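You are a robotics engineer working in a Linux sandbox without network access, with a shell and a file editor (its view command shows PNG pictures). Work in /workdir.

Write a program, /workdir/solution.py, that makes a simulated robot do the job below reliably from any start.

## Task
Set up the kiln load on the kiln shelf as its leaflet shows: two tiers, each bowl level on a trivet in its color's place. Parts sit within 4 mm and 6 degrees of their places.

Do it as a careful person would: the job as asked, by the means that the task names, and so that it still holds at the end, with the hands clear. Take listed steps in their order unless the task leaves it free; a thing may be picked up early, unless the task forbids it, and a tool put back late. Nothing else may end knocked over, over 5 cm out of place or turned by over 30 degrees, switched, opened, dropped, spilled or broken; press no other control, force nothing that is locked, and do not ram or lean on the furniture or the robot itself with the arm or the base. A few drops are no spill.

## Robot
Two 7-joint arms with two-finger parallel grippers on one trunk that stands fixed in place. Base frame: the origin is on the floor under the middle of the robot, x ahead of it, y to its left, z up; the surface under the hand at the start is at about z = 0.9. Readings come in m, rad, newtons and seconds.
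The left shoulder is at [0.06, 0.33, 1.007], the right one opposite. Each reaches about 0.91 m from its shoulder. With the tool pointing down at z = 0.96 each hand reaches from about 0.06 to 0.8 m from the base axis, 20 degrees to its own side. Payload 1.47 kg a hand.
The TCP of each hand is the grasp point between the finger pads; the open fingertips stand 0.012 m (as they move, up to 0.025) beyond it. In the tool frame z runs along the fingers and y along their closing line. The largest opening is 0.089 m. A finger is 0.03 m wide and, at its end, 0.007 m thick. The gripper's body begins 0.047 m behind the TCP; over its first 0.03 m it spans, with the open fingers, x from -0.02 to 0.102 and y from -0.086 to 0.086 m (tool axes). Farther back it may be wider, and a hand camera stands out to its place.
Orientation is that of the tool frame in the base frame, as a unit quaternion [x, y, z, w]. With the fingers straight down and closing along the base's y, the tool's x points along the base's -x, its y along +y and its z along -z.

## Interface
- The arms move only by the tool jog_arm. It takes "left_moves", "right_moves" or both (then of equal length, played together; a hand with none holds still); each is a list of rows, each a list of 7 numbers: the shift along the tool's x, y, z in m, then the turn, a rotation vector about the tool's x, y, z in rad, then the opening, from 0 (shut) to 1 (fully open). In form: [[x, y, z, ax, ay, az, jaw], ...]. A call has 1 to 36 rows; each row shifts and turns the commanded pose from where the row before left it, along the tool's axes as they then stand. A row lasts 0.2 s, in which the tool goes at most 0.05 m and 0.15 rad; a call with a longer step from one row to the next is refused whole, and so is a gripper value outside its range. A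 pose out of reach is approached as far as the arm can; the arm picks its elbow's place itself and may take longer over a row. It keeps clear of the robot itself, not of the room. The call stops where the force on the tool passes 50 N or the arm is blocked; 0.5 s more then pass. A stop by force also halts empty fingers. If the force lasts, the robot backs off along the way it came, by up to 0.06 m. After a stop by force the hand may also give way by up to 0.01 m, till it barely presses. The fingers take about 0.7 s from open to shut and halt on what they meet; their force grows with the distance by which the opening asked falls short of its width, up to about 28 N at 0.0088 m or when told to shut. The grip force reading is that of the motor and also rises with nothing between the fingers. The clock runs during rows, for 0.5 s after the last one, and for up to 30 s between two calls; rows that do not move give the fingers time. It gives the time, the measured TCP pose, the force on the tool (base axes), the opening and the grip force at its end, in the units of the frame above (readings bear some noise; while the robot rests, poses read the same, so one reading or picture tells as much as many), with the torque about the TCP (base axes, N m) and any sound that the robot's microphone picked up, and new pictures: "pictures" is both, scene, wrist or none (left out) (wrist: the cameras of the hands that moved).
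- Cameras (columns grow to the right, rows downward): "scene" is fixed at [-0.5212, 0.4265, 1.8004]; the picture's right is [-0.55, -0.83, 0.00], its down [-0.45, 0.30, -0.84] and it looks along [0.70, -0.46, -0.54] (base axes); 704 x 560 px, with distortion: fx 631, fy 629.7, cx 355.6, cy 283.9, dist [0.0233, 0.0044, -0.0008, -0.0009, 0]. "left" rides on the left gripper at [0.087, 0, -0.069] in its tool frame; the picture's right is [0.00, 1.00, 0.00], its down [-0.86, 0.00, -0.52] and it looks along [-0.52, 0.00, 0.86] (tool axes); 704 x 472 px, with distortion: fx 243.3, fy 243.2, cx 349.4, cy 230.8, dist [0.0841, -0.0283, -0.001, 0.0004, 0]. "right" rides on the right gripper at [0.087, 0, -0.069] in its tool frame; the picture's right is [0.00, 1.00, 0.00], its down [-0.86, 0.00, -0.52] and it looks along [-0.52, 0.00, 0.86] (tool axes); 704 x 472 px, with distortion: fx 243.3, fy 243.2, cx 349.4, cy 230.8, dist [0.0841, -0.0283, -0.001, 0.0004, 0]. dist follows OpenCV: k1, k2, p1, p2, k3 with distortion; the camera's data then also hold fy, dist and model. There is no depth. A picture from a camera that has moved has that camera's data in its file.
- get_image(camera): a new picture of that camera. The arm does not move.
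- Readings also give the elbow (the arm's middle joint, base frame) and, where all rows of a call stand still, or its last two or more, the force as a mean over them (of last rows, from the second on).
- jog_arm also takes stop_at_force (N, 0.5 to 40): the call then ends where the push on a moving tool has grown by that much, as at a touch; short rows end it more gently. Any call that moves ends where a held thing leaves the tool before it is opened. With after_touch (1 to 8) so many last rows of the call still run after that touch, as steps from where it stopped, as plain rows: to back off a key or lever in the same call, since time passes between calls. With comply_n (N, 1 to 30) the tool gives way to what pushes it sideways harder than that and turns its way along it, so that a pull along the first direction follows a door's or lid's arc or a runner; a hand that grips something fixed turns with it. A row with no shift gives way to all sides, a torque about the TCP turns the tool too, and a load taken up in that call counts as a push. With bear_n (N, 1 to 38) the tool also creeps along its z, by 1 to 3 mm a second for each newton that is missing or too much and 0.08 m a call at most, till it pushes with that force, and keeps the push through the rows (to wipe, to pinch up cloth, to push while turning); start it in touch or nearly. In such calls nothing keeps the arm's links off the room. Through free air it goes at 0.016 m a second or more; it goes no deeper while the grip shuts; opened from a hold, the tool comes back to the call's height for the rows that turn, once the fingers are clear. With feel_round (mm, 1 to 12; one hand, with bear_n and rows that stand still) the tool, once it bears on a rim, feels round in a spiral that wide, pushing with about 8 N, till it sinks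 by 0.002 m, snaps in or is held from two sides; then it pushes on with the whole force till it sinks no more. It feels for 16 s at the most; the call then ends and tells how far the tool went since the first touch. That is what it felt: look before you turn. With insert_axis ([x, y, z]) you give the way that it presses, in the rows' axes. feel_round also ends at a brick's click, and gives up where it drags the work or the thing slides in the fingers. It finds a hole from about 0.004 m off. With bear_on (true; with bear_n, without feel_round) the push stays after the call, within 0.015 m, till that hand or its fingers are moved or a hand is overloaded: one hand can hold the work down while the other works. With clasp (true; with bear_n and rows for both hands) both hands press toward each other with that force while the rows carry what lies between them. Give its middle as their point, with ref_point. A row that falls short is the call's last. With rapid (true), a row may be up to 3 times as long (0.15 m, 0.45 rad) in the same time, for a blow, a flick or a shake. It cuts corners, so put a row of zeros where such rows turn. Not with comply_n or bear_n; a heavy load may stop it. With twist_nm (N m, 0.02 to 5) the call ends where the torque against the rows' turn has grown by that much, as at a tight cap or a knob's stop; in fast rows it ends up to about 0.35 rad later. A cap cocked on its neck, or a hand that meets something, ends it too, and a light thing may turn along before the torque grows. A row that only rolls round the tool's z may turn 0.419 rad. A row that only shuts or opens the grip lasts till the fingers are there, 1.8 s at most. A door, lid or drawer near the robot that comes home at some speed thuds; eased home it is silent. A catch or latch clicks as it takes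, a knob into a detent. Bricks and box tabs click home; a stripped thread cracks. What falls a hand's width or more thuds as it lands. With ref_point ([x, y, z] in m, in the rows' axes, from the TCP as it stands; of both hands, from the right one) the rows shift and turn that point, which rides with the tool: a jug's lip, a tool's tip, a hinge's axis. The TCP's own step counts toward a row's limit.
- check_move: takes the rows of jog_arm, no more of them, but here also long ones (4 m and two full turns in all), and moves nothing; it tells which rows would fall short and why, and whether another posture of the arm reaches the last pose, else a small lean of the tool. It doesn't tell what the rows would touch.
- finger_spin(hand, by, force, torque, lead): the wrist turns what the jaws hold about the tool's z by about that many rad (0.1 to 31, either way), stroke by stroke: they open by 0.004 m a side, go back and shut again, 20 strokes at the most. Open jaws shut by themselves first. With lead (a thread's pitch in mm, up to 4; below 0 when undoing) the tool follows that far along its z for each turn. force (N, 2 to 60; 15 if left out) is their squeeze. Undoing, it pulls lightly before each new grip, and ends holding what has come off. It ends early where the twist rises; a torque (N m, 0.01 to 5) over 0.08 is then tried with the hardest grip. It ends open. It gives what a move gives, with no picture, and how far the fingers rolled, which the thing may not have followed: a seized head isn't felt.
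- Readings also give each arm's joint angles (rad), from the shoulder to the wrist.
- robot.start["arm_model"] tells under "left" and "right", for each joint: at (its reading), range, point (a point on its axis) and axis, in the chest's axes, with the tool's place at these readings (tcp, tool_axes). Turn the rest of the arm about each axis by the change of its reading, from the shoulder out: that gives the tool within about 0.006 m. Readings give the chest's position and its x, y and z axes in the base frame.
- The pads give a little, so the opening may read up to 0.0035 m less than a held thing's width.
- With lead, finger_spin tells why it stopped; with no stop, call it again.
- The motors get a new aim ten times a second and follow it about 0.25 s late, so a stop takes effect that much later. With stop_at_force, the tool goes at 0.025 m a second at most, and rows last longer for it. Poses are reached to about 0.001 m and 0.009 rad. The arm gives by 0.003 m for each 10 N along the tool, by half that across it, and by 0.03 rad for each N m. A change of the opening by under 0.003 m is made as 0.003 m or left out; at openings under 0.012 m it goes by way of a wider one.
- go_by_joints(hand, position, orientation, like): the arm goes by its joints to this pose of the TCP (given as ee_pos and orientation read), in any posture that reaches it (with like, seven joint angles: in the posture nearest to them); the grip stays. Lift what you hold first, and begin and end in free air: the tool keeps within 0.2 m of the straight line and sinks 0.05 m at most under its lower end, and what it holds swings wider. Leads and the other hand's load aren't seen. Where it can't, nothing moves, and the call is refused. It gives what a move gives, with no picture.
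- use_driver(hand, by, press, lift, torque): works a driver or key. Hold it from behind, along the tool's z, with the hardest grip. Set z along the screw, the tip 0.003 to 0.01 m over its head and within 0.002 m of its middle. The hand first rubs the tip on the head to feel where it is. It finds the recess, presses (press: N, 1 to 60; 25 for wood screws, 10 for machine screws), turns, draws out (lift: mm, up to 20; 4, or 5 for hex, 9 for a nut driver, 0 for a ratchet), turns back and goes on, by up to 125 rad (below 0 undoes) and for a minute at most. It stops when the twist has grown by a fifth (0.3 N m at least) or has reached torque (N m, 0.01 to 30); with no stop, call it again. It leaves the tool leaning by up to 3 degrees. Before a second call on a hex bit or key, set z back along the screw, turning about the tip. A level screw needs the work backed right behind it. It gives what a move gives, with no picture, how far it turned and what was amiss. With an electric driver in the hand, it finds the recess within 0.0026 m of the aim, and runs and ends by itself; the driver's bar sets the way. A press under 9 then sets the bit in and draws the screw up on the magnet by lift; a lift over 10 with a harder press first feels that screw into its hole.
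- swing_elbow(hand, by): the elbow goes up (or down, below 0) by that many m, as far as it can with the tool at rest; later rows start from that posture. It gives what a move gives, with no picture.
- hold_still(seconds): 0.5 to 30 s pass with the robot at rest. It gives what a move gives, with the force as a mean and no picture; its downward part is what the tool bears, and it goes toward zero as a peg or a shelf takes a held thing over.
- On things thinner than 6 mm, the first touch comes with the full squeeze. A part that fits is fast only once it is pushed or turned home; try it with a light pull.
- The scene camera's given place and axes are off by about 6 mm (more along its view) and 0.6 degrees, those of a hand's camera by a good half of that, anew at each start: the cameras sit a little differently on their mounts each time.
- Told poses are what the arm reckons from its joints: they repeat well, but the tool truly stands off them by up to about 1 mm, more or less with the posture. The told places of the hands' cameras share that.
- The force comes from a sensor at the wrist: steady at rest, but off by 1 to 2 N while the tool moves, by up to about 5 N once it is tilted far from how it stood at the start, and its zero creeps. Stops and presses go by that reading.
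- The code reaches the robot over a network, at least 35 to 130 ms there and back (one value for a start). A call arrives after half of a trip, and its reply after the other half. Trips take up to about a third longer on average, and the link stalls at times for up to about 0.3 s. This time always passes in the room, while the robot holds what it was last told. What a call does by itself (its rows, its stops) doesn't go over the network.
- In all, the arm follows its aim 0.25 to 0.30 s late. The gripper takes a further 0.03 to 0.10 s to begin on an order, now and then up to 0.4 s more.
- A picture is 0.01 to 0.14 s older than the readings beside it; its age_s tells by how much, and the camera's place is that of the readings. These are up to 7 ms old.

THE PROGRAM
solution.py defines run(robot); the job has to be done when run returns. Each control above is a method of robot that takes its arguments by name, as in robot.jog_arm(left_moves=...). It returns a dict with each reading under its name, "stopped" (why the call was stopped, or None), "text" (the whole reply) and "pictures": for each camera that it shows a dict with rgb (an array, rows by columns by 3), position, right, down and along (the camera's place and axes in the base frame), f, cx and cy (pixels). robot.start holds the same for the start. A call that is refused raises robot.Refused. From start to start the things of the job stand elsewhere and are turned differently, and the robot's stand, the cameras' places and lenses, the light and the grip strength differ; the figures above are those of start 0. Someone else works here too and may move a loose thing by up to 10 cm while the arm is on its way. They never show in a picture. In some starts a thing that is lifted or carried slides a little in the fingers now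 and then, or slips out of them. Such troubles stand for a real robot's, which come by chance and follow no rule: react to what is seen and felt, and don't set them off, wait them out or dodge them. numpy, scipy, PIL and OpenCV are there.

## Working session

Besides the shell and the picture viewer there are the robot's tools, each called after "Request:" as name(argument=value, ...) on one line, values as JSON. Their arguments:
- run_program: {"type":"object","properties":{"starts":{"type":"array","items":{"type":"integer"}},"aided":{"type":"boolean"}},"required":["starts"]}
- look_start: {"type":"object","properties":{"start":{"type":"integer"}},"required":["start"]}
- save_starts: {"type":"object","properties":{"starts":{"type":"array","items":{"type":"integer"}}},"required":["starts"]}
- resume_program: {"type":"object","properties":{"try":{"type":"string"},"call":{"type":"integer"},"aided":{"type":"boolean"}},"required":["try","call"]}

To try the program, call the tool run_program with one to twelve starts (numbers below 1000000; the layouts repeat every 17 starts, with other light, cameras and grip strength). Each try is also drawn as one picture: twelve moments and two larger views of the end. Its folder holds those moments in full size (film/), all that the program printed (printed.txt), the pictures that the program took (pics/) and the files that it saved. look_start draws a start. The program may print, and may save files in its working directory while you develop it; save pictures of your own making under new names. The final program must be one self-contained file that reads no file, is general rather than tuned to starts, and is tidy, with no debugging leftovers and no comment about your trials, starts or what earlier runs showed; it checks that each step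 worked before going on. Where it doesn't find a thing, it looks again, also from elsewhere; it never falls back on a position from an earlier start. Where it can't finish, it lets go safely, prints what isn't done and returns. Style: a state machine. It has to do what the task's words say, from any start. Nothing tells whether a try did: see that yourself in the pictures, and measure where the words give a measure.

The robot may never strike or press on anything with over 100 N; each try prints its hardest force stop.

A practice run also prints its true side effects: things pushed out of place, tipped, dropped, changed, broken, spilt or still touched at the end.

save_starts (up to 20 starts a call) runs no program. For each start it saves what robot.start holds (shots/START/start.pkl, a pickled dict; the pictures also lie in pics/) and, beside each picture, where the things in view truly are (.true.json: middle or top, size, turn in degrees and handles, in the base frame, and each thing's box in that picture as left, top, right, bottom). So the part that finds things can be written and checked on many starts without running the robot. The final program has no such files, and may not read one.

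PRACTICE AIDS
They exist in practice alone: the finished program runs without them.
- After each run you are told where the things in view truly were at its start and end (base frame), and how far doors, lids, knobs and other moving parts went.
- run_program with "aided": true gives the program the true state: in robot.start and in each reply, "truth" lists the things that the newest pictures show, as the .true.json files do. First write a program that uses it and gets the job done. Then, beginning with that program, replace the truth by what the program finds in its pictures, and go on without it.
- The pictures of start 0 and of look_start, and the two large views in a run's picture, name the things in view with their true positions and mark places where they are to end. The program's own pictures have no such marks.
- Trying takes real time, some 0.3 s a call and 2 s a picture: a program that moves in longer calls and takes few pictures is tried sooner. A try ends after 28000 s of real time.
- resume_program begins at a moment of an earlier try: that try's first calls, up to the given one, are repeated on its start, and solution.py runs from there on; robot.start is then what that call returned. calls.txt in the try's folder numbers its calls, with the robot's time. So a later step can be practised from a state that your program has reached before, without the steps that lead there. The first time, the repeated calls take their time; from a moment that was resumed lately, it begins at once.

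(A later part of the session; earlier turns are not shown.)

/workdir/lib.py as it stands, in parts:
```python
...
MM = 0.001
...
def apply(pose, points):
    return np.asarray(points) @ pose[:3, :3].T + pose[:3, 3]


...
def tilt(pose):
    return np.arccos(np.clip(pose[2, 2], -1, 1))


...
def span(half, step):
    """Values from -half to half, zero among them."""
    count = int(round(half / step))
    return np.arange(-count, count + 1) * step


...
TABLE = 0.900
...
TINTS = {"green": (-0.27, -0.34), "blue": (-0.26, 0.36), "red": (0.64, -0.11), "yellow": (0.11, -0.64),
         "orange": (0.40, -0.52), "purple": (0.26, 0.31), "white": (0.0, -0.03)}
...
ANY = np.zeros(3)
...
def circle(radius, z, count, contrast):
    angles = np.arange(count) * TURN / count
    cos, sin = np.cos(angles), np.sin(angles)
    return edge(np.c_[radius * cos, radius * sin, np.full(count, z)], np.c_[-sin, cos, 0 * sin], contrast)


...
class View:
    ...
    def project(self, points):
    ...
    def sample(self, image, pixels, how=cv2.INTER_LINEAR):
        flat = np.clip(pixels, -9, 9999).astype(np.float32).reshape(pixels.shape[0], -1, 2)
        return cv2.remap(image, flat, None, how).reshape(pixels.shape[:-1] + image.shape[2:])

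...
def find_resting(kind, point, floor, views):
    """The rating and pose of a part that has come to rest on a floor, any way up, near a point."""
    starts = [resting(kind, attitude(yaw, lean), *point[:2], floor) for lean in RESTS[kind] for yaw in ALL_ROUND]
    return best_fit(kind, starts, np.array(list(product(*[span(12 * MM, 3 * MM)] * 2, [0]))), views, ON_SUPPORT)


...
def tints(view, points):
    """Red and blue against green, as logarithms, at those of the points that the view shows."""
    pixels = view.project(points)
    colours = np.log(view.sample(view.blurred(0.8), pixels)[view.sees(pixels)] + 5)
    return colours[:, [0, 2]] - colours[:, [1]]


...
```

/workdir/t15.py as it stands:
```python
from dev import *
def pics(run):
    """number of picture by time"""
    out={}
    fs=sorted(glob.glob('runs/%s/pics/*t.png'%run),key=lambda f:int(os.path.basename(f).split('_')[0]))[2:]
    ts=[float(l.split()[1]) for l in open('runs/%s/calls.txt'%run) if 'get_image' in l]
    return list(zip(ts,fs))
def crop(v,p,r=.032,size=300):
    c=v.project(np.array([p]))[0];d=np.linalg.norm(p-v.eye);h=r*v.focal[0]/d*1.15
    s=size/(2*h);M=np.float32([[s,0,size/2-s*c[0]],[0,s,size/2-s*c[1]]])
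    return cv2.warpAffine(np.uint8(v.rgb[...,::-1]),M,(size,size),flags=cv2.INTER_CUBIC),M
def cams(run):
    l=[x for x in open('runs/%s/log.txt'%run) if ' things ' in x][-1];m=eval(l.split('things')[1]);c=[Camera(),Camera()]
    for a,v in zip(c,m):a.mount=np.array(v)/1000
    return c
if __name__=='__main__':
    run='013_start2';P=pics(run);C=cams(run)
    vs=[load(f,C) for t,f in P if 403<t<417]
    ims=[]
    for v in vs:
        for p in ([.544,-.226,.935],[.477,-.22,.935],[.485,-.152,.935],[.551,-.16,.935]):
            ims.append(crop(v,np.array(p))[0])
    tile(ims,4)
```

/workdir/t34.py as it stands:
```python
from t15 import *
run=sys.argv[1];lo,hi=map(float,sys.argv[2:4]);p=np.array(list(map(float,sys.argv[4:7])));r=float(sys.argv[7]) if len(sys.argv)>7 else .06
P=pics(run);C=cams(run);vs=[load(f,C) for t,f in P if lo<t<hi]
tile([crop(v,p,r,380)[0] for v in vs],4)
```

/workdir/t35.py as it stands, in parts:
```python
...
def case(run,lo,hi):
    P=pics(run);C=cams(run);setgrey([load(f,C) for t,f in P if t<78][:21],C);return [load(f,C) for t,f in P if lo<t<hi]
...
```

Request:
run_program(starts=[8,11,13,14,15,16], aided=true)

```text
start 8: the program ran to its end; ended at 957 s after 647 calls; force stops 0; side effects: none; picture: runs/019_start8/film.png
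truly, at the start (base frame, m): kiln shelf middle [0.415, 0.005, 0.907], turned -90.0 degrees; kiln post middle [0.436, 0.178, 0.927], turned -172.0 degrees; kiln post middle [0.287, -0.098, 0.927], turned -122.0 degrees; kiln post middle [0.581, 0.05, 0.927], turned -62.0 degrees; kiln post middle [0.593, -0.055, 0.927], turned -122.0 degrees; steel deck middle [0.5, -0.21, 0.92], turned -90.0 degrees; wing trivet middle [0.266, 0.02, 0.91], turned 77.0 degrees; red enamel bowl middle [0.524, -0.467, 0.91], turned 160.0 degrees; wing trivet middle [0.377, 0.182, 0.91], turned 89.0 degrees; yellow enamel bowl middle [0.601, -0.423, 0.91], turned -40.0 degrees; wing trivet middle [0.559, 0.119, 0.91], turned -104.0 degrees; green enamel bowl middle [0.421, -0.363, 0.91], turned -81.0 degrees; wing trivet middle [0.514, 0.236, 0.91], turned -156.0 degrees; blue enamel bowl middle [0.523, -0.368, 0.91], turned -32.0 degrees; wing trivet middle [0.311, 0.434, 0.91], turned -84.0 degrees; orange enamel bowl middle [0.622, -0.52, 0.91], turned 107.0 degrees
truly, at the end (base frame, m): kiln shelf middle [0.415, 0.005, 0.907], turned -90.0 degrees; kiln post middle [0.343, -0.066, 0.936], turned 150.0 degrees; kiln post middle [0.344, 0.077, 0.936], turned -107.0 degrees; kiln post middle [0.486, -0.067, 0.936], turned -77.0 degrees; steel deck middle [0.416, 0.006, 0.975], turned -90.0 degrees; wing trivet middle [0.445, -0.023, 0.921], turned 31.0 degrees; yellow enamel bowl middle [0.448, -0.027, 0.929], turned 42.0 degrees; wing trivet middle [0.387, -0.028, 0.921], turned -90.0 degrees; wing trivet middle [0.389, -0.041, 0.975], turned 150.0 degrees; blue enamel bowl middle [0.383, -0.028, 0.929], turned 13.0 degrees; wing trivet middle [0.47, 0.004, 0.975], turned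 -90.0 degrees; orange enamel bowl middle [0.464, 0.005, 0.983], turned -177.0 degrees; purple enamel bowl middle [0.392, 0.047, 0.983], turned -25.0 degrees; wing trivet middle [0.389, 0.052, 0.975], turned 30.0 degrees; white enamel bowl middle [0.392, -0.035, 0.983], turned -39.0 degrees; settling jar lid middle [0.42, 0.3, 1.02], turned -90.0 degrees
Trouble in CARRY: forced drop
Trouble in CARRY: forced drop
Trouble in CARRY: forced drop
Trouble in CARRY: forced drop
Trouble in CARRY: forced drop
Trouble in CARRY: forced drop
The kiln load is set up.

start 11: the program ran to its end; ended at 963 s after 663 calls; force stops 0; side effects: none; picture: runs/019_start11/film.png
truly, at the start (base frame, m): kiln shelf middle [0.454, -0.194, 0.907], turned -89.0 degrees; kiln post middle [0.406, -0.049, 0.927], turned -136.0 degrees; kiln post middle [0.579, 0.013, 0.927], turned -162.0 degrees; kiln post middle [0.494, -0.563, 0.927], turned 168.0 degrees; kiln post middle [0.633, -0.275, 0.927], turned 170.0 degrees; steel deck middle [0.559, -0.417, 0.92], turned -84.0 degrees; wing trivet middle [0.31, -0.02, 0.91], turned -88.0 degrees; red enamel bowl middle [0.698, -0.514, 0.91], turned 161.0 degrees; wing trivet middle [0.37, 0.04, 0.91], turned 98.0 degrees; yellow enamel bowl middle [0.7, -0.425, 0.91], turned -83.0 degrees; wing trivet middle [0.633, -0.081, 0.91], turned -156.0 degrees; green enamel bowl middle [0.574, -0.58, 0.91], turned -178.0 degrees; wing trivet middle [0.564, 0.161, 0.91], turned -166.0 degrees; blue enamel bowl middle [0.578, -0.648, 0.91], turned 63.0 degrees; wing trivet middle [0.385, 0.191, 0.91], turned 11.0 degrees; orange enamel bowl middle [0.495, -0.722, 0.91], turned -180.0 degrees
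truly, at the end (base frame, m): kiln shelf middle [0.454, -0.194, 0.907], turned -89.0 degrees; kiln post middle [0.407, -0.233, 0.943], turned 151.0 degrees; kiln post middle [0.527, -0.266, 0.936], turned -160.0 degrees; kiln post middle [0.381, -0.123, 0.936], turned -81.0 degrees; steel deck middle [0.559, -0.417, 0.92], turned -84.0 degrees; wing trivet middle [0.493, -0.226, 0.921], turned -90.0 degrees; red enamel bowl middle [0.487, -0.161, 0.929], turned -138.0 degrees; wing trivet middle [0.37, 0.04, 0.91], turned 98.0 degrees; yellow enamel bowl middle [0.487, -0.227, 0.929], turned -112.0 degrees; wing trivet middle [0.483, -0.167, 0.921], turned 151.0 degrees; green enamel bowl middle [0.42, -0.161, 0.929], turned 144.0 degrees; wing trivet middle [0.564, 0.161, 0.91], turned -166.0 degrees; blue enamel bowl middle [0.417, -0.227, 0.93], turned 104.0 degrees; wing trivet middle [0.385, 0.191, 0.91], turned 11.0 degrees; orange enamel bowl middle [0.495, -0.722, 0.91], turned -180.0 degrees; wing trivet middle [0.417, -0.157, 0.921], turned 31.0 degrees
Trouble in CARRY: stopped in row 8 (right hand): the held thing left the tool; the commanded pose 
Trouble in CARRY: forced drop
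Trouble in CARRY: forced drop
Trouble in CARRY: forced drop
Trouble in CARRY: forced drop
Trouble in CARRY: forced drop
A thing that the job needs is not to be found.
Not done: front right post, deck, trivet for the orange bowl, trivet for the purple bowl, trivet for the white bowl, orange bowl, purple bowl, white bowl

start 13: the program ran to its end; ended at 957 s after 650 calls; force stops 0; side effects: none; picture: runs/019_start13/film.png
truly, at the start (base frame, m): kiln shelf middle [0.419, -0.1, 0.907], turned 173.0 degrees; kiln post middle [0.595, -0.05, 0.927], turned -57.0 degrees; kiln post middle [0.645, 0.139, 0.927], turned -55.0 degrees; kiln post middle [0.582, -0.171, 0.927], turned -141.0 degrees; kiln post middle [0.692, -0.247, 0.927], turned 150.0 degrees; steel deck middle [0.55, -0.31, 0.92], turned -90.0 degrees; wing trivet middle [0.587, 0.22, 0.91], turned -139.0 degrees; red enamel bowl middle [0.599, -0.56, 0.91], turned -30.0 degrees; wing trivet middle [0.419, 0.089, 0.91], turned 21.0 degrees; yellow enamel bowl middle [0.639, -0.458, 0.91], turned 59.0 degrees; wing trivet middle [0.485, 0.038, 0.91], turned -89.0 degrees; green enamel bowl middle [0.463, -0.479, 0.91], turned -74.0 degrees; wing trivet middle [0.565, 0.016, 0.91], turned -30.0 degrees; blue enamel bowl middle [0.69, -0.557, 0.91], turned 74.0 degrees; wing trivet middle [0.322, 0.129, 0.91], turned 4.0 degrees; orange enamel bowl middle [0.539, -0.446, 0.91], turned 56.0 degrees
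truly, at the end (base frame, m): kiln shelf middle [0.419, -0.1, 0.907], turned 173.0 degrees; kiln post middle [0.481, -0.18, 0.936], turned -65.0 degrees; kiln post middle [0.339, -0.162, 0.936], turned -103.0 degrees; kiln post middle [0.357, -0.019, 0.936], turned -160.0 degrees; steel deck middle [0.42, -0.1, 0.975], turned 173.0 degrees; wing trivet middle [0.463, -0.087, 0.975], turned 173.0 degrees; red enamel bowl middle [0.448, -0.137, 0.929], turned 23.0 degrees; yellow enamel bowl middle [0.383, -0.129, 0.929], turned 104.0 degrees; wing trivet middle [0.453, -0.136, 0.921], turned -66.0 degrees; orange enamel bowl middle [0.414, -0.149, 0.983], turned 95.0 degrees; wing trivet middle [0.387, -0.068, 0.975], turned -66.0 degrees; purple enamel bowl middle [0.465, -0.08, 0.983], turned -124.0 degrees; wing trivet middle [0.42, -0.145, 0.975], turned -67.0 degrees; white enamel bowl middle [0.383, -0.072, 0.983], turned 159.0 degrees; firing fork middle [0.37, -0.485, 0.911], turned -86.0 degrees; firebrick scrap middle [0.57, -0.642, 0.902], turned -70.0 degrees
Trouble in CARRY: forced drop
Trouble in CARRY: forced drop
Trouble in CARRY: forced drop
Trouble in CARRY: forced drop
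Trouble in CARRY: forced drop
Trouble in CARRY: forced drop
Trouble in CARRY: forced drop
The kiln load is set up.

start 14: the program ran to its end; ended at 1297 s after 757 calls; force stops 0; side effects: none; picture: runs/019_start14/film.png
truly, at the start (base frame, m): kiln shelf middle [0.442, -0.082, 0.907], turned -91.0 degrees; kiln post middle [0.306, 0.033, 0.927], turned 74.0 degrees; kiln post middle [0.282, -0.143, 0.927], turned -58.0 degrees; kiln post middle [0.311, 0.095, 0.927], turned 114.0 degrees; kiln post middle [0.52, 0.081, 0.927], turned -73.0 degrees; steel deck middle [0.492, -0.298, 0.92], turned -86.0 degrees; wing trivet middle [0.282, -0.07, 0.91], turned 38.0 degrees; red enamel bowl middle [0.644, -0.321, 0.91], turned 166.0 degrees; wing trivet middle [0.276, 0.158, 0.91], turned -164.0 degrees; yellow enamel bowl middle [0.632, -0.458, 0.91], turned -119.0 degrees; wing trivet middle [0.393, 0.081, 0.91], turned -28.0 degrees; green enamel bowl middle [0.613, -0.576, 0.91], turned 87.0 degrees; wing trivet middle [0.58, 0.159, 0.91], turned -179.0 degrees; blue enamel bowl middle [0.443, -0.599, 0.91], turned 45.0 degrees; wing trivet middle [0.441, 0.294, 0.91], turned -117.0 degrees; orange enamel bowl middle [0.489, -0.442, 0.91], turned -27.0 degrees
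truly, at the end (base frame, m): kiln shelf middle [0.442, -0.082, 0.907], turned -91.0 degrees; kiln post middle [0.514, -0.155, 0.936], turned 47.0 degrees; kiln post middle [0.372, -0.009, 0.936], turned 98.0 degrees; kiln post middle [0.369, -0.152, 0.936], turned -89.0 degrees; steel deck middle [0.442, -0.081, 0.975], turned -90.0 degrees; wing trivet middle [0.472, -0.109, 0.921], turned 29.0 degrees; red enamel bowl middle [0.476, -0.048, 0.929], turned -149.0 degrees; yellow enamel bowl middle [0.476, -0.115, 0.929], turned -36.0 degrees; wing trivet middle [0.405, -0.119, 0.921], turned 149.0 degrees; blue enamel bowl middle [0.409, -0.115, 0.929], turned 104.0 degrees; wing trivet middle [0.424, -0.122, 0.975], turned -90.0 degrees; orange enamel bowl middle [0.49, -0.081, 0.983], turned 70.0 degrees; wing trivet middle [0.497, -0.081, 0.975], turned -91.0 degrees; purple enamel bowl middle [0.418, -0.04, 0.983], turned -28.0 degrees; wing trivet middle [0.416, -0.045, 0.975], turned 150.0 degrees; white enamel bowl middle [0.419, -0.121, 0.983], turned -114.0 degrees
Trouble in CARRY: forced drop
Trouble in CARRY: forced drop
Trouble in CARRY: forced drop
Trouble in CARRY: forced drop
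Trouble in CARRY: forced drop
The kiln load is set up.

start 15: the program ran to its end; ended at 741 s after 489 calls; force stops 0; side effects: none; picture: runs/019_start15/film.png
truly, at the start (base frame, m): kiln shelf middle [0.431, -0.055, 0.907], turned 87.0 degrees; kiln post middle [0.458, 0.165, 0.927], turned 59.0 degrees; kiln post middle [0.632, -0.252, 0.927], turned 109.0 degrees; kiln post middle [0.558, -0.017, 0.927], turned 164.0 degrees; kiln post middle [0.64, -0.158, 0.927], turned -132.0 degrees; steel deck middle [0.494, -0.257, 0.92], turned -87.0 degrees; wing trivet middle [0.271, 0.012, 0.91], turned -51.0 degrees; red enamel bowl middle [0.425, -0.418, 0.91], turned -146.0 degrees; wing trivet middle [0.292, -0.142, 0.91], turned -118.0 degrees; yellow enamel bowl middle [0.539, -0.392, 0.91], turned -166.0 degrees; wing trivet middle [0.499, 0.083, 0.91], turned -66.0 degrees; green enamel bowl middle [0.61, -0.476, 0.91], turned 177.0 degrees; wing trivet middle [0.549, 0.178, 0.91], turned -112.0 degrees; blue enamel bowl middle [0.502, -0.47, 0.91], turned -72.0 degrees; wing trivet middle [0.333, 0.105, 0.91], turned -81.0 degrees; orange enamel bowl middle [0.633, -0.359, 0.91], turned 25.0 degrees
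truly, at the end (base frame, m): kiln shelf middle [0.431, -0.055, 0.907], turned 87.0 degrees; kiln post middle [0.499, -0.132, 0.936], turned 26.0 degrees; kiln post middle [0.363, 0.021, 0.936], turned 146.0 degrees; kiln post middle [0.356, -0.123, 0.936], turned 146.0 degrees; steel deck middle [0.432, -0.055, 0.975], turned 87.0 degrees; red enamel bowl middle [0.396, -0.086, 0.929], turned -89.0 degrees; wing trivet middle [0.398, -0.091, 0.921], turned -154.0 degrees; yellow enamel bowl middle [0.4, -0.02, 0.929], turned -124.0 degrees; wing trivet middle [0.465, -0.085, 0.921], turned -33.0 degrees; green enamel bowl middle [0.462, -0.089, 0.929], turned -141.0 degrees; wing trivet middle [0.457, -0.104, 0.975], turned -153.0 degrees; blue enamel bowl middle [0.464, -0.023, 0.929], turned -17.0 degrees; wing trivet middle [0.403, -0.026, 0.921], turned -154.0 degrees; orange enamel bowl middle [0.385, -0.053, 0.983], turned 68.0 degrees; wing trivet middle [0.452, -0.014, 0.975], turned 87.0 degrees; purple enamel bowl middle [0.454, -0.098, 0.983], turned -136.0 degrees
Trouble in CARRY: forced drop
Trouble in CARRY: forced drop
The kiln load is set up.

start 16: the program ran to its end; ended at 1364 s after 847 calls; force stops 0; side effects: none; picture: runs/019_start16/film.png
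truly, at the start (base frame, m): kiln shelf middle [0.463, -0.004, 0.907], turned 3.0 degrees; kiln post middle [0.619, 0.22, 0.927], turned 169.0 degrees; kiln post middle [0.74, 0.199, 0.927], turned 68.0 degrees; kiln post middle [0.713, 0.148, 0.927], turned 179.0 degrees; kiln post middle [0.536, 0.129, 0.927], turned -139.0 degrees; steel deck middle [0.637, -0.205, 0.92], turned -87.0 degrees; wing trivet middle [0.461, 0.138, 0.91], turned 178.0 degrees; red enamel bowl middle [0.723, -0.438, 0.91], turned -114.0 degrees; wing trivet middle [0.686, 0.081, 0.91], turned -17.0 degrees; yellow enamel bowl middle [0.775, -0.201, 0.91], turned 88.0 degrees; wing trivet middle [0.655, 0.156, 0.91], turned -13.0 degrees; green enamel bowl middle [0.581, -0.366, 0.91], turned 40.0 degrees; wing trivet middle [0.647, -0.001, 0.91], turned 13.0 degrees; blue enamel bowl middle [0.796, -0.473, 0.91], turned -102.0 degrees; wing trivet middle [0.438, 0.263, 0.91], turned -40.0 degrees; orange enamel bowl middle [0.655, -0.377, 0.91], turned -90.0 degrees
truly, at the end (base frame, m): kiln shelf middle [0.463, -0.004, 0.907], turned 3.0 degrees; kiln post middle [0.531, 0.071, 0.936], turned 142.0 degrees; kiln post middle [0.395, -0.079, 0.936], turned 134.0 degrees; kiln post middle [0.388, 0.065, 0.936], turned -142.0 degrees; steel deck middle [0.463, -0.005, 0.975], turned 2.0 degrees; red enamel bowl middle [0.428, 0.027, 0.929], turned -141.0 degrees; wing trivet middle [0.422, -0.025, 0.975], turned 1.0 degrees; orange enamel bowl middle [0.699, -0.397, 0.91], turned -134.0 degrees; wing trivet middle [0.511, -0.031, 0.975], turned -118.0 degrees; purple enamel bowl middle [0.57, -0.508, 0.91], turned 16.0 degrees; wing trivet middle [0.457, 0.039, 0.975], turned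 122.0 degrees; white enamel bowl middle [0.787, -0.281, 0.91], turned -106.0 degrees; settling jar lid middle [0.57, 0.3, 1.02], turned -90.0 degrees; firing fork middle [0.47, -0.385, 0.911], turned -86.0 degrees; trivet middle [0.527, -0.79, 0.959], turned -90.0 degrees; firing rack middle [0.52, -0.79, 0.942], turned -90.0 degrees
Trouble in CARRY: forced drop
Trouble in CARRY: forced drop
Trouble in CARRY: forced drop
Trouble in CARRY: forced drop
Trouble in CARRY: forced drop
Trouble in CARRY: forced drop
Trouble in CARRY: forced drop
Trouble in CARRY: forced drop
A thing that the job needs is not to be found.
Not done: orange bowl, purple bowl, white bowl
```

```bash
cd /workdir; for s in 11 16 14; do echo == $s; grep  "STOP\|found\|ASIDE\|VACATE\|LOST\|SEARCH\|truth" runs/019_start$s/log.txt | cut -c1-230 | tail -32; done
```

```text
== 11
  118 STOP carry: stopped in row 8 (right hand): the held thing left the tool; the commanded pose is now the measured one
  137   truth [('trivet', [0.306, -0.091, 0.91], 0), ('trivet', [0.37, 0.04, 0.91], 0), ('trivet', [0.483, -0.167, 0.921], 0)]
   found trivet  0.89 [ 0.3   -0.093  0.91 ] tilt 0 from [ 0.371 -0.096  0.91 ]
  178 STOP carry: forced drop
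  194   truth [('trivet', [0.37, 0.04, 0.91], 0), ('trivet', [0.483, -0.167, 0.921], 0)]
   found trivet  0.80 [ 0.474 -0.055  0.913] tilt 90 from [ 0.454 -0.065  0.91 ]
  194 ASIDE trivet [ 0.63 -0.07] tilt 90>0 right cost 15.4 [ 0.481 -0.061] pitch 0.52 -1.05
  280 STOP carry: forced drop
  299   truth [('trivet', [0.492, -0.226, 0.921], 0), ('trivet', [0.483, -0.167, 0.921], 0)]
   found trivet  0.93 [ 0.423 -0.227  0.923] tilt 4 from [ 0.421 -0.227  0.91 ]
  386 STOP carry: forced drop
  405   truth [('bowl', [0.536, -0.562, 0.91], 0)]
   found bowl green 0.93 [ 0.535 -0.562  0.91 ] tilt 0 from [ 0.534 -0.469  0.91 ]
  503 STOP carry: forced drop
  520   truth [('post', [0.524, -0.121, 0.936], 0), ('post', [0.634, -0.296, 0.911], 90)]
   found post  0.81 [ 0.633 -0.295  0.911] tilt 90 from [ 0.552 -0.268  0.928]
  520 ASIDE post [ 0.6  -0.21] tilt 90>0 right cost 9.3 [ 0.655 -0.313] pitch -0.70 0.87
  619 STOP carry: forced drop
  636   truth [('post', [0.407, -0.233, 0.943], 65), ('post', [0.527, -0.266, 0.936], 0), ('post', [0.381, -0.123, 0.936], 180)]
  716 SEARCH
  747   truth [('post', [0.407, -0.233, 0.943], 65), ('post', [0.527, -0.266, 0.936], 0), ('post', [0.381, -0.123, 0.936], 180)]
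  772   truth [('post', [0.407, -0.233, 0.943], 65), ('post', [0.527, -0.266, 0.936], 0), ('post', [0.381, -0.123, 0.936], 180)]
  857 SEARCH
  949 SEARCH
== 16
  125   truth [('trivet', [0.437, 0.06, 0.924], 0)]
   found trivet  0.83 [0.44  0.064 0.924] tilt 0 from [0.435 0.042 0.91 ]
  165 STOP carry: forced drop
  182   truth [('trivet', [0.424, 0.024, 0.921], 0), ('trivet', [0.495, 0.025, 0.922], 5)]
   found trivet  0.90 [0.499 0.028 0.924] tilt 6 from [0.495 0.03  0.91 ]
  254 STOP carry: forced drop
  273   truth [('trivet', [0.424, 0.024, 0.921], 0), ('trivet', [0.686, 0.081, 0.91], 0), ('trivet', [0.606, 0.085, 0.91], 90), ('trivet', [0.49, 0.027, 0.921], 0)]
   found trivet  0.74 [0.605 0.078 0.913] tilt 90 from [0.58  0.051 0.91 ]
  273 ASIDE trivet [0.6  0.07] tilt 90>90 left cost 3.4 [0.595 0.079] pitch -0.00 -0.00
  322 ASIDE trivet [0.61 0.08] tilt 90>0 left cost 9.3 [0.604 0.071] pitch 0.70 -0.87
  513 STOP carry: forced drop
  541   truth [('post', [0.512, 0.119, 0.927], 0)]
   found post  0.78 [0.511 0.117 0.927] tilt 0 from [0.461 0.097 0.928]
  601 STOP carry: forced drop
  620   truth [('post', [0.531, 0.071, 0.936], 0), ('post', [0.639, 0.095, 0.927], 0)]
   found post  0.78 [0.638 0.093 0.928] tilt 0 from [0.599 0.065 0.928]
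  767 STOP carry: forced drop
  785   truth [('trivet', [0.478, 0.0, 0.977], 8), ('trivet', [0.497, -0.03, 0.921], 0), ('trivet', [0.49, 0.027, 0.921], 0), ('trivet', [0.437, -0.041, 0.921], 0)]
   found trivet  0.79 [ 0.476 -0.007  0.978] tilt 7 from [ 0.435 -0.026  0.91 ]
  836 STOP carry: forced drop
  857   truth []
   found trivet  0.67 [0.438 0.264 0.913] tilt 90 from [0.48  0.251 0.91 ]
  857 ASIDE trivet [0.45 0.14] tilt 90>90 left cost 3.4 [0.431 0.257] pitch 0.00 -0.00
  891   truth [('trivet', [0.442, 0.262, 0.91], 90)]
   found trivet  0.69 [0.438 0.264 0.913] tilt 90 from [0.438 0.264 0.913]
  891 ASIDE trivet [0.46 0.13] tilt 90>90 left cost 4.3 [0.431 0.258] pitch -0.17 -0.17
  947 ASIDE trivet [0.46 0.14] tilt 90>0 left cost 9.3 [0.46  0.133] pitch 0.70 -0.87
 1036 STOP carry: forced drop
 1052   truth [('bowl', [0.699, -0.397, 0.91], 180)]
 1141 SEARCH
 1248 SEARCH
 1343 SEARCH
== 14
  123 STOP carry: forced drop
  142   truth [('trivet', [0.303, -0.079, 0.91], 180), ('trivet', [0.473, -0.054, 0.921], 0)]
  249 SEARCH
  292   truth [('trivet', [0.303, -0.079, 0.91], 180), ('trivet', [0.473, -0.054, 0.921], 0)]
  336   truth [('trivet', [0.303, -0.079, 0.91], 180), ('trivet', [0.473, -0.054, 0.921], 0)]
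  444 SEARCH
  494   truth [('trivet', [0.303, -0.079, 0.91], 180), ('trivet', [0.473, -0.054, 0.921], 0)]
  549   truth [('trivet', [0.303, -0.079, 0.91], 180), ('trivet', [0.473, -0.054, 0.921], 0)]
   found trivet  0.83 [ 0.298 -0.079  0.91 ] tilt 180 from [ 0.395 -0.098  0.91 ]
  549 ASIDE trivet [ 0.3  -0.07] tilt 180>90 right cost 10.6 [ 0.298 -0.079] pitch 0.70 -0.87
  597 ASIDE trivet [ 0.29 -0.07] tilt 90>0 right cost 9.2 [ 0.296 -0.074] pitch 0.70 -0.87
  763 STOP carry: forced drop
  780   truth [('bowl', [0.476, -0.048, 0.929], 0), ('bowl', [0.529, -0.239, 0.92], 0)]
   found bowl yellow 0.92 [ 0.529 -0.239  0.921] tilt 0 from [ 0.511 -0.194  0.91 ]
  825 STOP carry: forced drop
  843   truth [('bowl', [0.556, -0.413, 0.91], 0), ('bowl', [0.442, -0.467, 0.91], 0)]
   review bowl orange 0.27 [-8.1 -6.7 0.0|0.0 0.0 0.0]  LOST
   found bowl green 0.93 [ 0.556 -0.413  0.91 ] tilt 0 from [ 0.537 -0.381  0.91 ]
   found bowl orange 0.93 [ 0.442 -0.467  0.91 ] tilt 0 from [ 0.489 -0.442  0.91 ]
  919 STOP carry: forced drop
  938   truth [('post', [0.515, -0.01, 0.936], 0), ('post', [0.52, 0.081, 0.927], 0)]
   found post  0.83 [ 0.515 -0.01   0.936] tilt 1 from [ 0.515 -0.01   0.928]
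  973 STOP carry: forced drop
  990   truth [('post', [0.376, -0.029, 0.941], 0), ('post', [0.515, -0.009, 0.936], 0)]
   found post  0.79 [ 0.376 -0.028  0.942] tilt 0 from [ 0.411 -0.061  0.928]
```

```bash
cd /workdir && sed -n '/1036 STOP/,/1141 SEARCH/p' runs/019_start16/log.txt | grep -v free | cut -c1-160; sed -n '/123 STOP/,/249 SEARCH/p' runs/019_start14/log.txt | grep -v free| cut -c1-160;  sed -n '/619 STOP/,/716 SEARCH/p' runs/019_start11/log.txt | grep -v free| cut -c1-160; python t34.py 019_start16 1037 1053 .699 -.397 .91 .05; cp v.png v1.png; python t34.py 019_start14 124 143 .303 -.079 .91 .05; cp v.png v2.png;  python t34.py 019_start11 620 637 .407 -.233 .943 .05; python -c "
import cv2,numpy as np;cv2.imwrite('v.png',np.vstack([cv2.imread('v1.png'),cv2.imread('v2.png'),cv2.imread('v.png')]))"
```

```text
 1036 STOP carry: forced drop
 1036   recover [ 0.633 -0.32   0.994] 0.0765
 1052 INSPECT [ 0.629 -0.325  0.91 ] right 4
 1052   truth [('bowl', [0.699, -0.397, 0.91], 180)]
     hyp bowl 0.90 [ 0.57  -0.508  0.91 ] tilt 0 False
     hyp bowl 0.81 [ 0.786 -0.28   0.91 ] tilt 0 False
     hyp bowl 0.53 [ 0.693 -0.39   0.91 ] tilt 0 False
     hyp bowl 0.51 [ 0.468 -0.258  0.91 ] tilt 0 True
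     hyp bowl 0.60 [ 0.579 -0.491  0.924] tilt 0 False
     hyp bowl 0.51 [ 0.476 -0.166  0.976] tilt 0 False
     hyp bowl 0.87 [ 0.699 -0.396  0.91 ] tilt 180 False
     hyp bowl 0.64 [ 0.791 -0.272  0.91 ] tilt 180 False
     hyp bowl 0.55 [ 0.495 -0.474  0.91 ] tilt 180 False
     hyp bowl 0.87 [ 0.568 -0.505  0.918] tilt 145 False
     hyp bowl 0.77 [ 0.782 -0.278  0.917] tilt 129 False
 1141 SEARCH
  123 STOP carry: forced drop
  123   recover [ 0.386 -0.115  0.974] 0.0361
  142 INSPECT [ 0.395 -0.098  0.91 ] right 4
  142   truth [('trivet', [0.303, -0.079, 0.91], 180), ('trivet', [0.473, -0.054, 0.921], 0)]
   review post  0.76 [-0.0 -0.1 0.0|-0.0 -0.0 0.0]  
   review shelf  0.95 [0.1 0.9 0.1|0.0 0.0 -0.0]  
   review trivet  0.92 [-0.4 -0.3 0.1|0.0 0.0 -0.9] off [0.2 0.5 0.1|0.0 0.0 -119.7] 
     hyp trivet 0.92 [0.39  0.077 0.91 ] tilt 0 False
     hyp trivet 0.92 [ 0.476 -0.049  0.924] tilt 0 False
     hyp trivet 0.60 [ 0.298 -0.08   0.922] tilt 4 False
     hyp trivet 0.91 [ 0.476 -0.048  0.921] tilt 0 False
     hyp trivet 0.60 [ 0.298 -0.08   0.922] tilt 4 False
     hyp trivet 0.65 [ 0.476 -0.048  0.91 ] tilt 180 False
     hyp trivet 0.68 [ 0.535 -0.225  0.902] tilt 41 False
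     hyp trivet 0.91 [0.391 0.076 0.911] tilt 1 False
  249 SEARCH
  619 STOP carry: forced drop
  619   recover [ 0.39  -0.255  1.01 ] 0.0581
  636 INSPECT [ 0.39  -0.255  0.928] right 4
  636   truth [('post', [0.407, -0.233, 0.943], 65), ('post', [0.527, -0.266, 0.936], 0), ('post', [0.381, -0.123, 0.936], 180)]
   review shelf  0.84 [-0.0 -0.2 -0.0|0.0 0.0 -0.1]  
   review post  0.84 [0.2 -0.1 -0.1|0.0 -0.0 -0.0] off [0.2 -0.1 -0.1|0.0 -0.0 -45.0] 
   review post  0.81 [0.6 -0.3 -0.1|0.0 0.0 -0.0] off [-0.1 -0.0 -0.1|0.0 -0.0 -30.0] 
   review bowl green 0.93 [-0.0 -0.1 -0.0|-0.0 -0.0 -0.0] off [-0.1 0.7 -0.0|-0.0 -0.0 -120.0] 
   review bowl blue 0.79 [3.2 -5.1 -0.0|-0.0 -0.0 0.0] off [-5.4 0.6 0.0|-0.0 -0.0 -120.0] 
   review bowl red 0.91 [0.3 0.1 -0.0|-0.0 0.0 -0.0] off [0.5 0.1 0.0|-0.0 -0.0 -0.1] 
   review bowl yellow 0.90 [-0.3 0.2 -0.0|-0.0 -0.0 0.0] off [-0.0 -0.2 0.1|-0.0 0.0 -120.0] 
     hyp post 0.81 [ 0.381 -0.123  0.936] tilt 0 False
     hyp post 0.83 [ 0.526 -0.265  0.936] tilt 0 False
     hyp post 0.77 [ 0.526 -0.266  0.938] tilt 0 False
     hyp post 0.74 [ 0.38  -0.123  0.938] tilt 0 False
     hyp post 0.62 [ 0.523 -0.123  0.938] tilt 0 False
     hyp post 0.60 [ 0.528 -0.377  0.927] tilt 36 False
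  716 SEARCH
```

View /workdir/v.png

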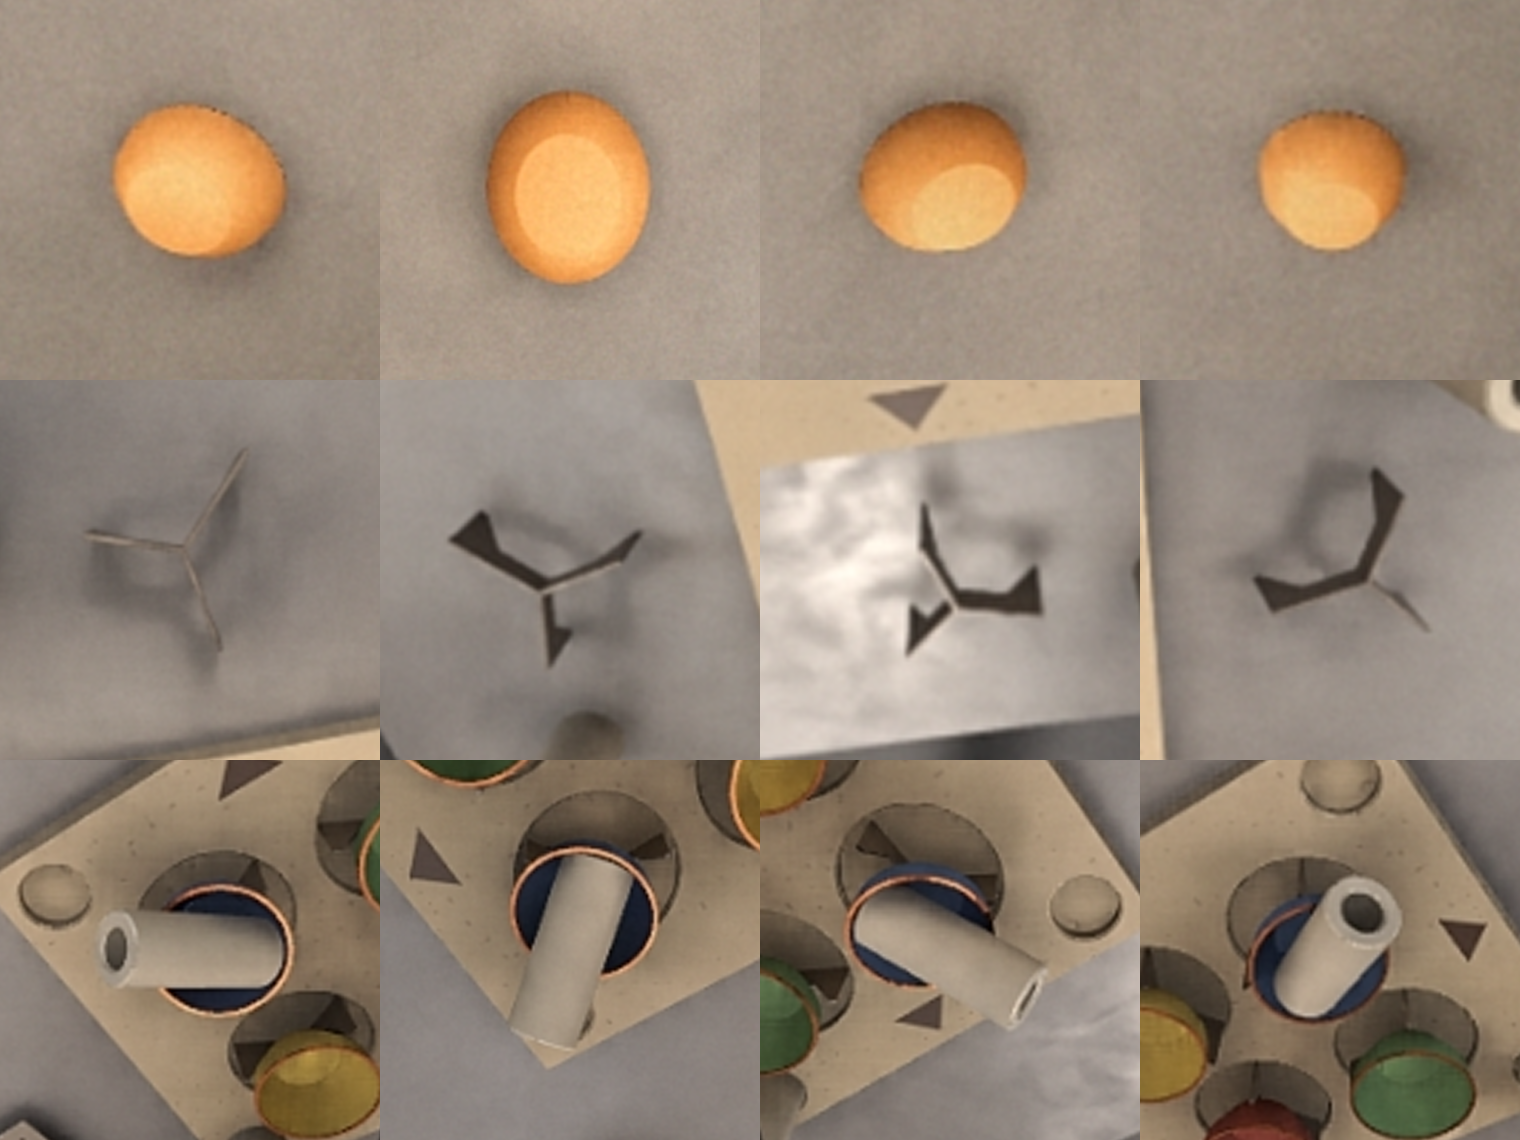

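```bash
cd /workdir && cat > t38.py <<'E'
from t35 import *
for run,lo,hi,xy,col in (('019_start16',1037,1053,(.699,-.396),'orange'),('018_start12',746,763,(.451,-.318),'purple')):
    vs=case(run,lo,hi);r,p=find_resting('bowl',np.array(xy),TABLE,vs);print(run,r,tilt(p),TINTS[col])
    across = span(9 * MM, 3 * MM)
    for name,pts in dict(now=np.array(list(product(across,across,[.014]))),wall=circle(.0175,.012,24,ANY)[:,:3],wall2=circle(.0185,.015,24,ANY)[:,:3]).items():
        T=[np.median(tints(v,apply(p,pts))-v.camera.grey,0) for v in vs];t=np.median(np.vstack([tints(v,apply(p,pts))-v.camera.grey for v in vs]),0)
        print('  ',name,np.round(T,2).tolist(),sorted((round(float(np.linalg.norm(t-x)),2),k) for k,x in TINTS.items())[:2])
    print(vs[1].sample(vs[1].rgb,vs[1].project(apply(p,[[0,0,0]]))))
E
python t38.py
```

```text
019_start16 0.8655268123704493 3.141592653589793 (0.4, -0.52)
   now [[0.17000000178813934, -0.3799999952316284], [0.18000000715255737, -0.38999998569488525], [0.20000000298023224, -0.41999998688697815], [0.20999999344348907, -0.4300000071525574]] [(0.26, 'orange'), (0.26, 'yellow')]
   wall [[0.28999999165534973, -0.5], [0.3400000035762787, -0.5600000023841858], [0.3100000023841858, -0.5199999809265137], [0.30000001192092896, -0.5]] [(0.09, 'orange'), (0.24, 'yellow')]
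   wall2 [[0.3199999928474426, -0.5199999809265137], [0.3499999940395355, -0.5699999928474426], [0.3400000035762787, -0.5299999713897705], [0.3199999928474426, -0.5099999904632568]] [(0.07, 'orange'), (0.24, 'yellow')]
[[253.3066 191.0938 114.7012]]
018_start12 0.8397173390342901 3.141592653589793 (0.26, 0.31)
   now [[0.25, 0.3400000035762787], [0.27000001072883606, 0.3499999940395355], [0.27000001072883606, 0.3400000035762787], [0.25999999046325684, 0.3400000035762787]] [(0.03, 'purple'), (0.46, 'white')]
   wall [[0.27000001072883606, 0.33000001311302185], [0.27000001072883606, 0.3400000035762787], [0.25999999046325684, 0.33000001311302185], [0.25, 0.33000001311302185]] [(0.02, 'purple'), (0.45, 'white')]
   wall2 [[0.27000001072883606, 0.33000001311302185], [0.27000001072883606, 0.33000001311302185], [0.25999999046325684, 0.3199999928474426], [0.25, 0.33000001311302185]] [(0.02, 'purple'), (0.44, 'white')]
[[157.3828 107.9766 142.4062]]
```

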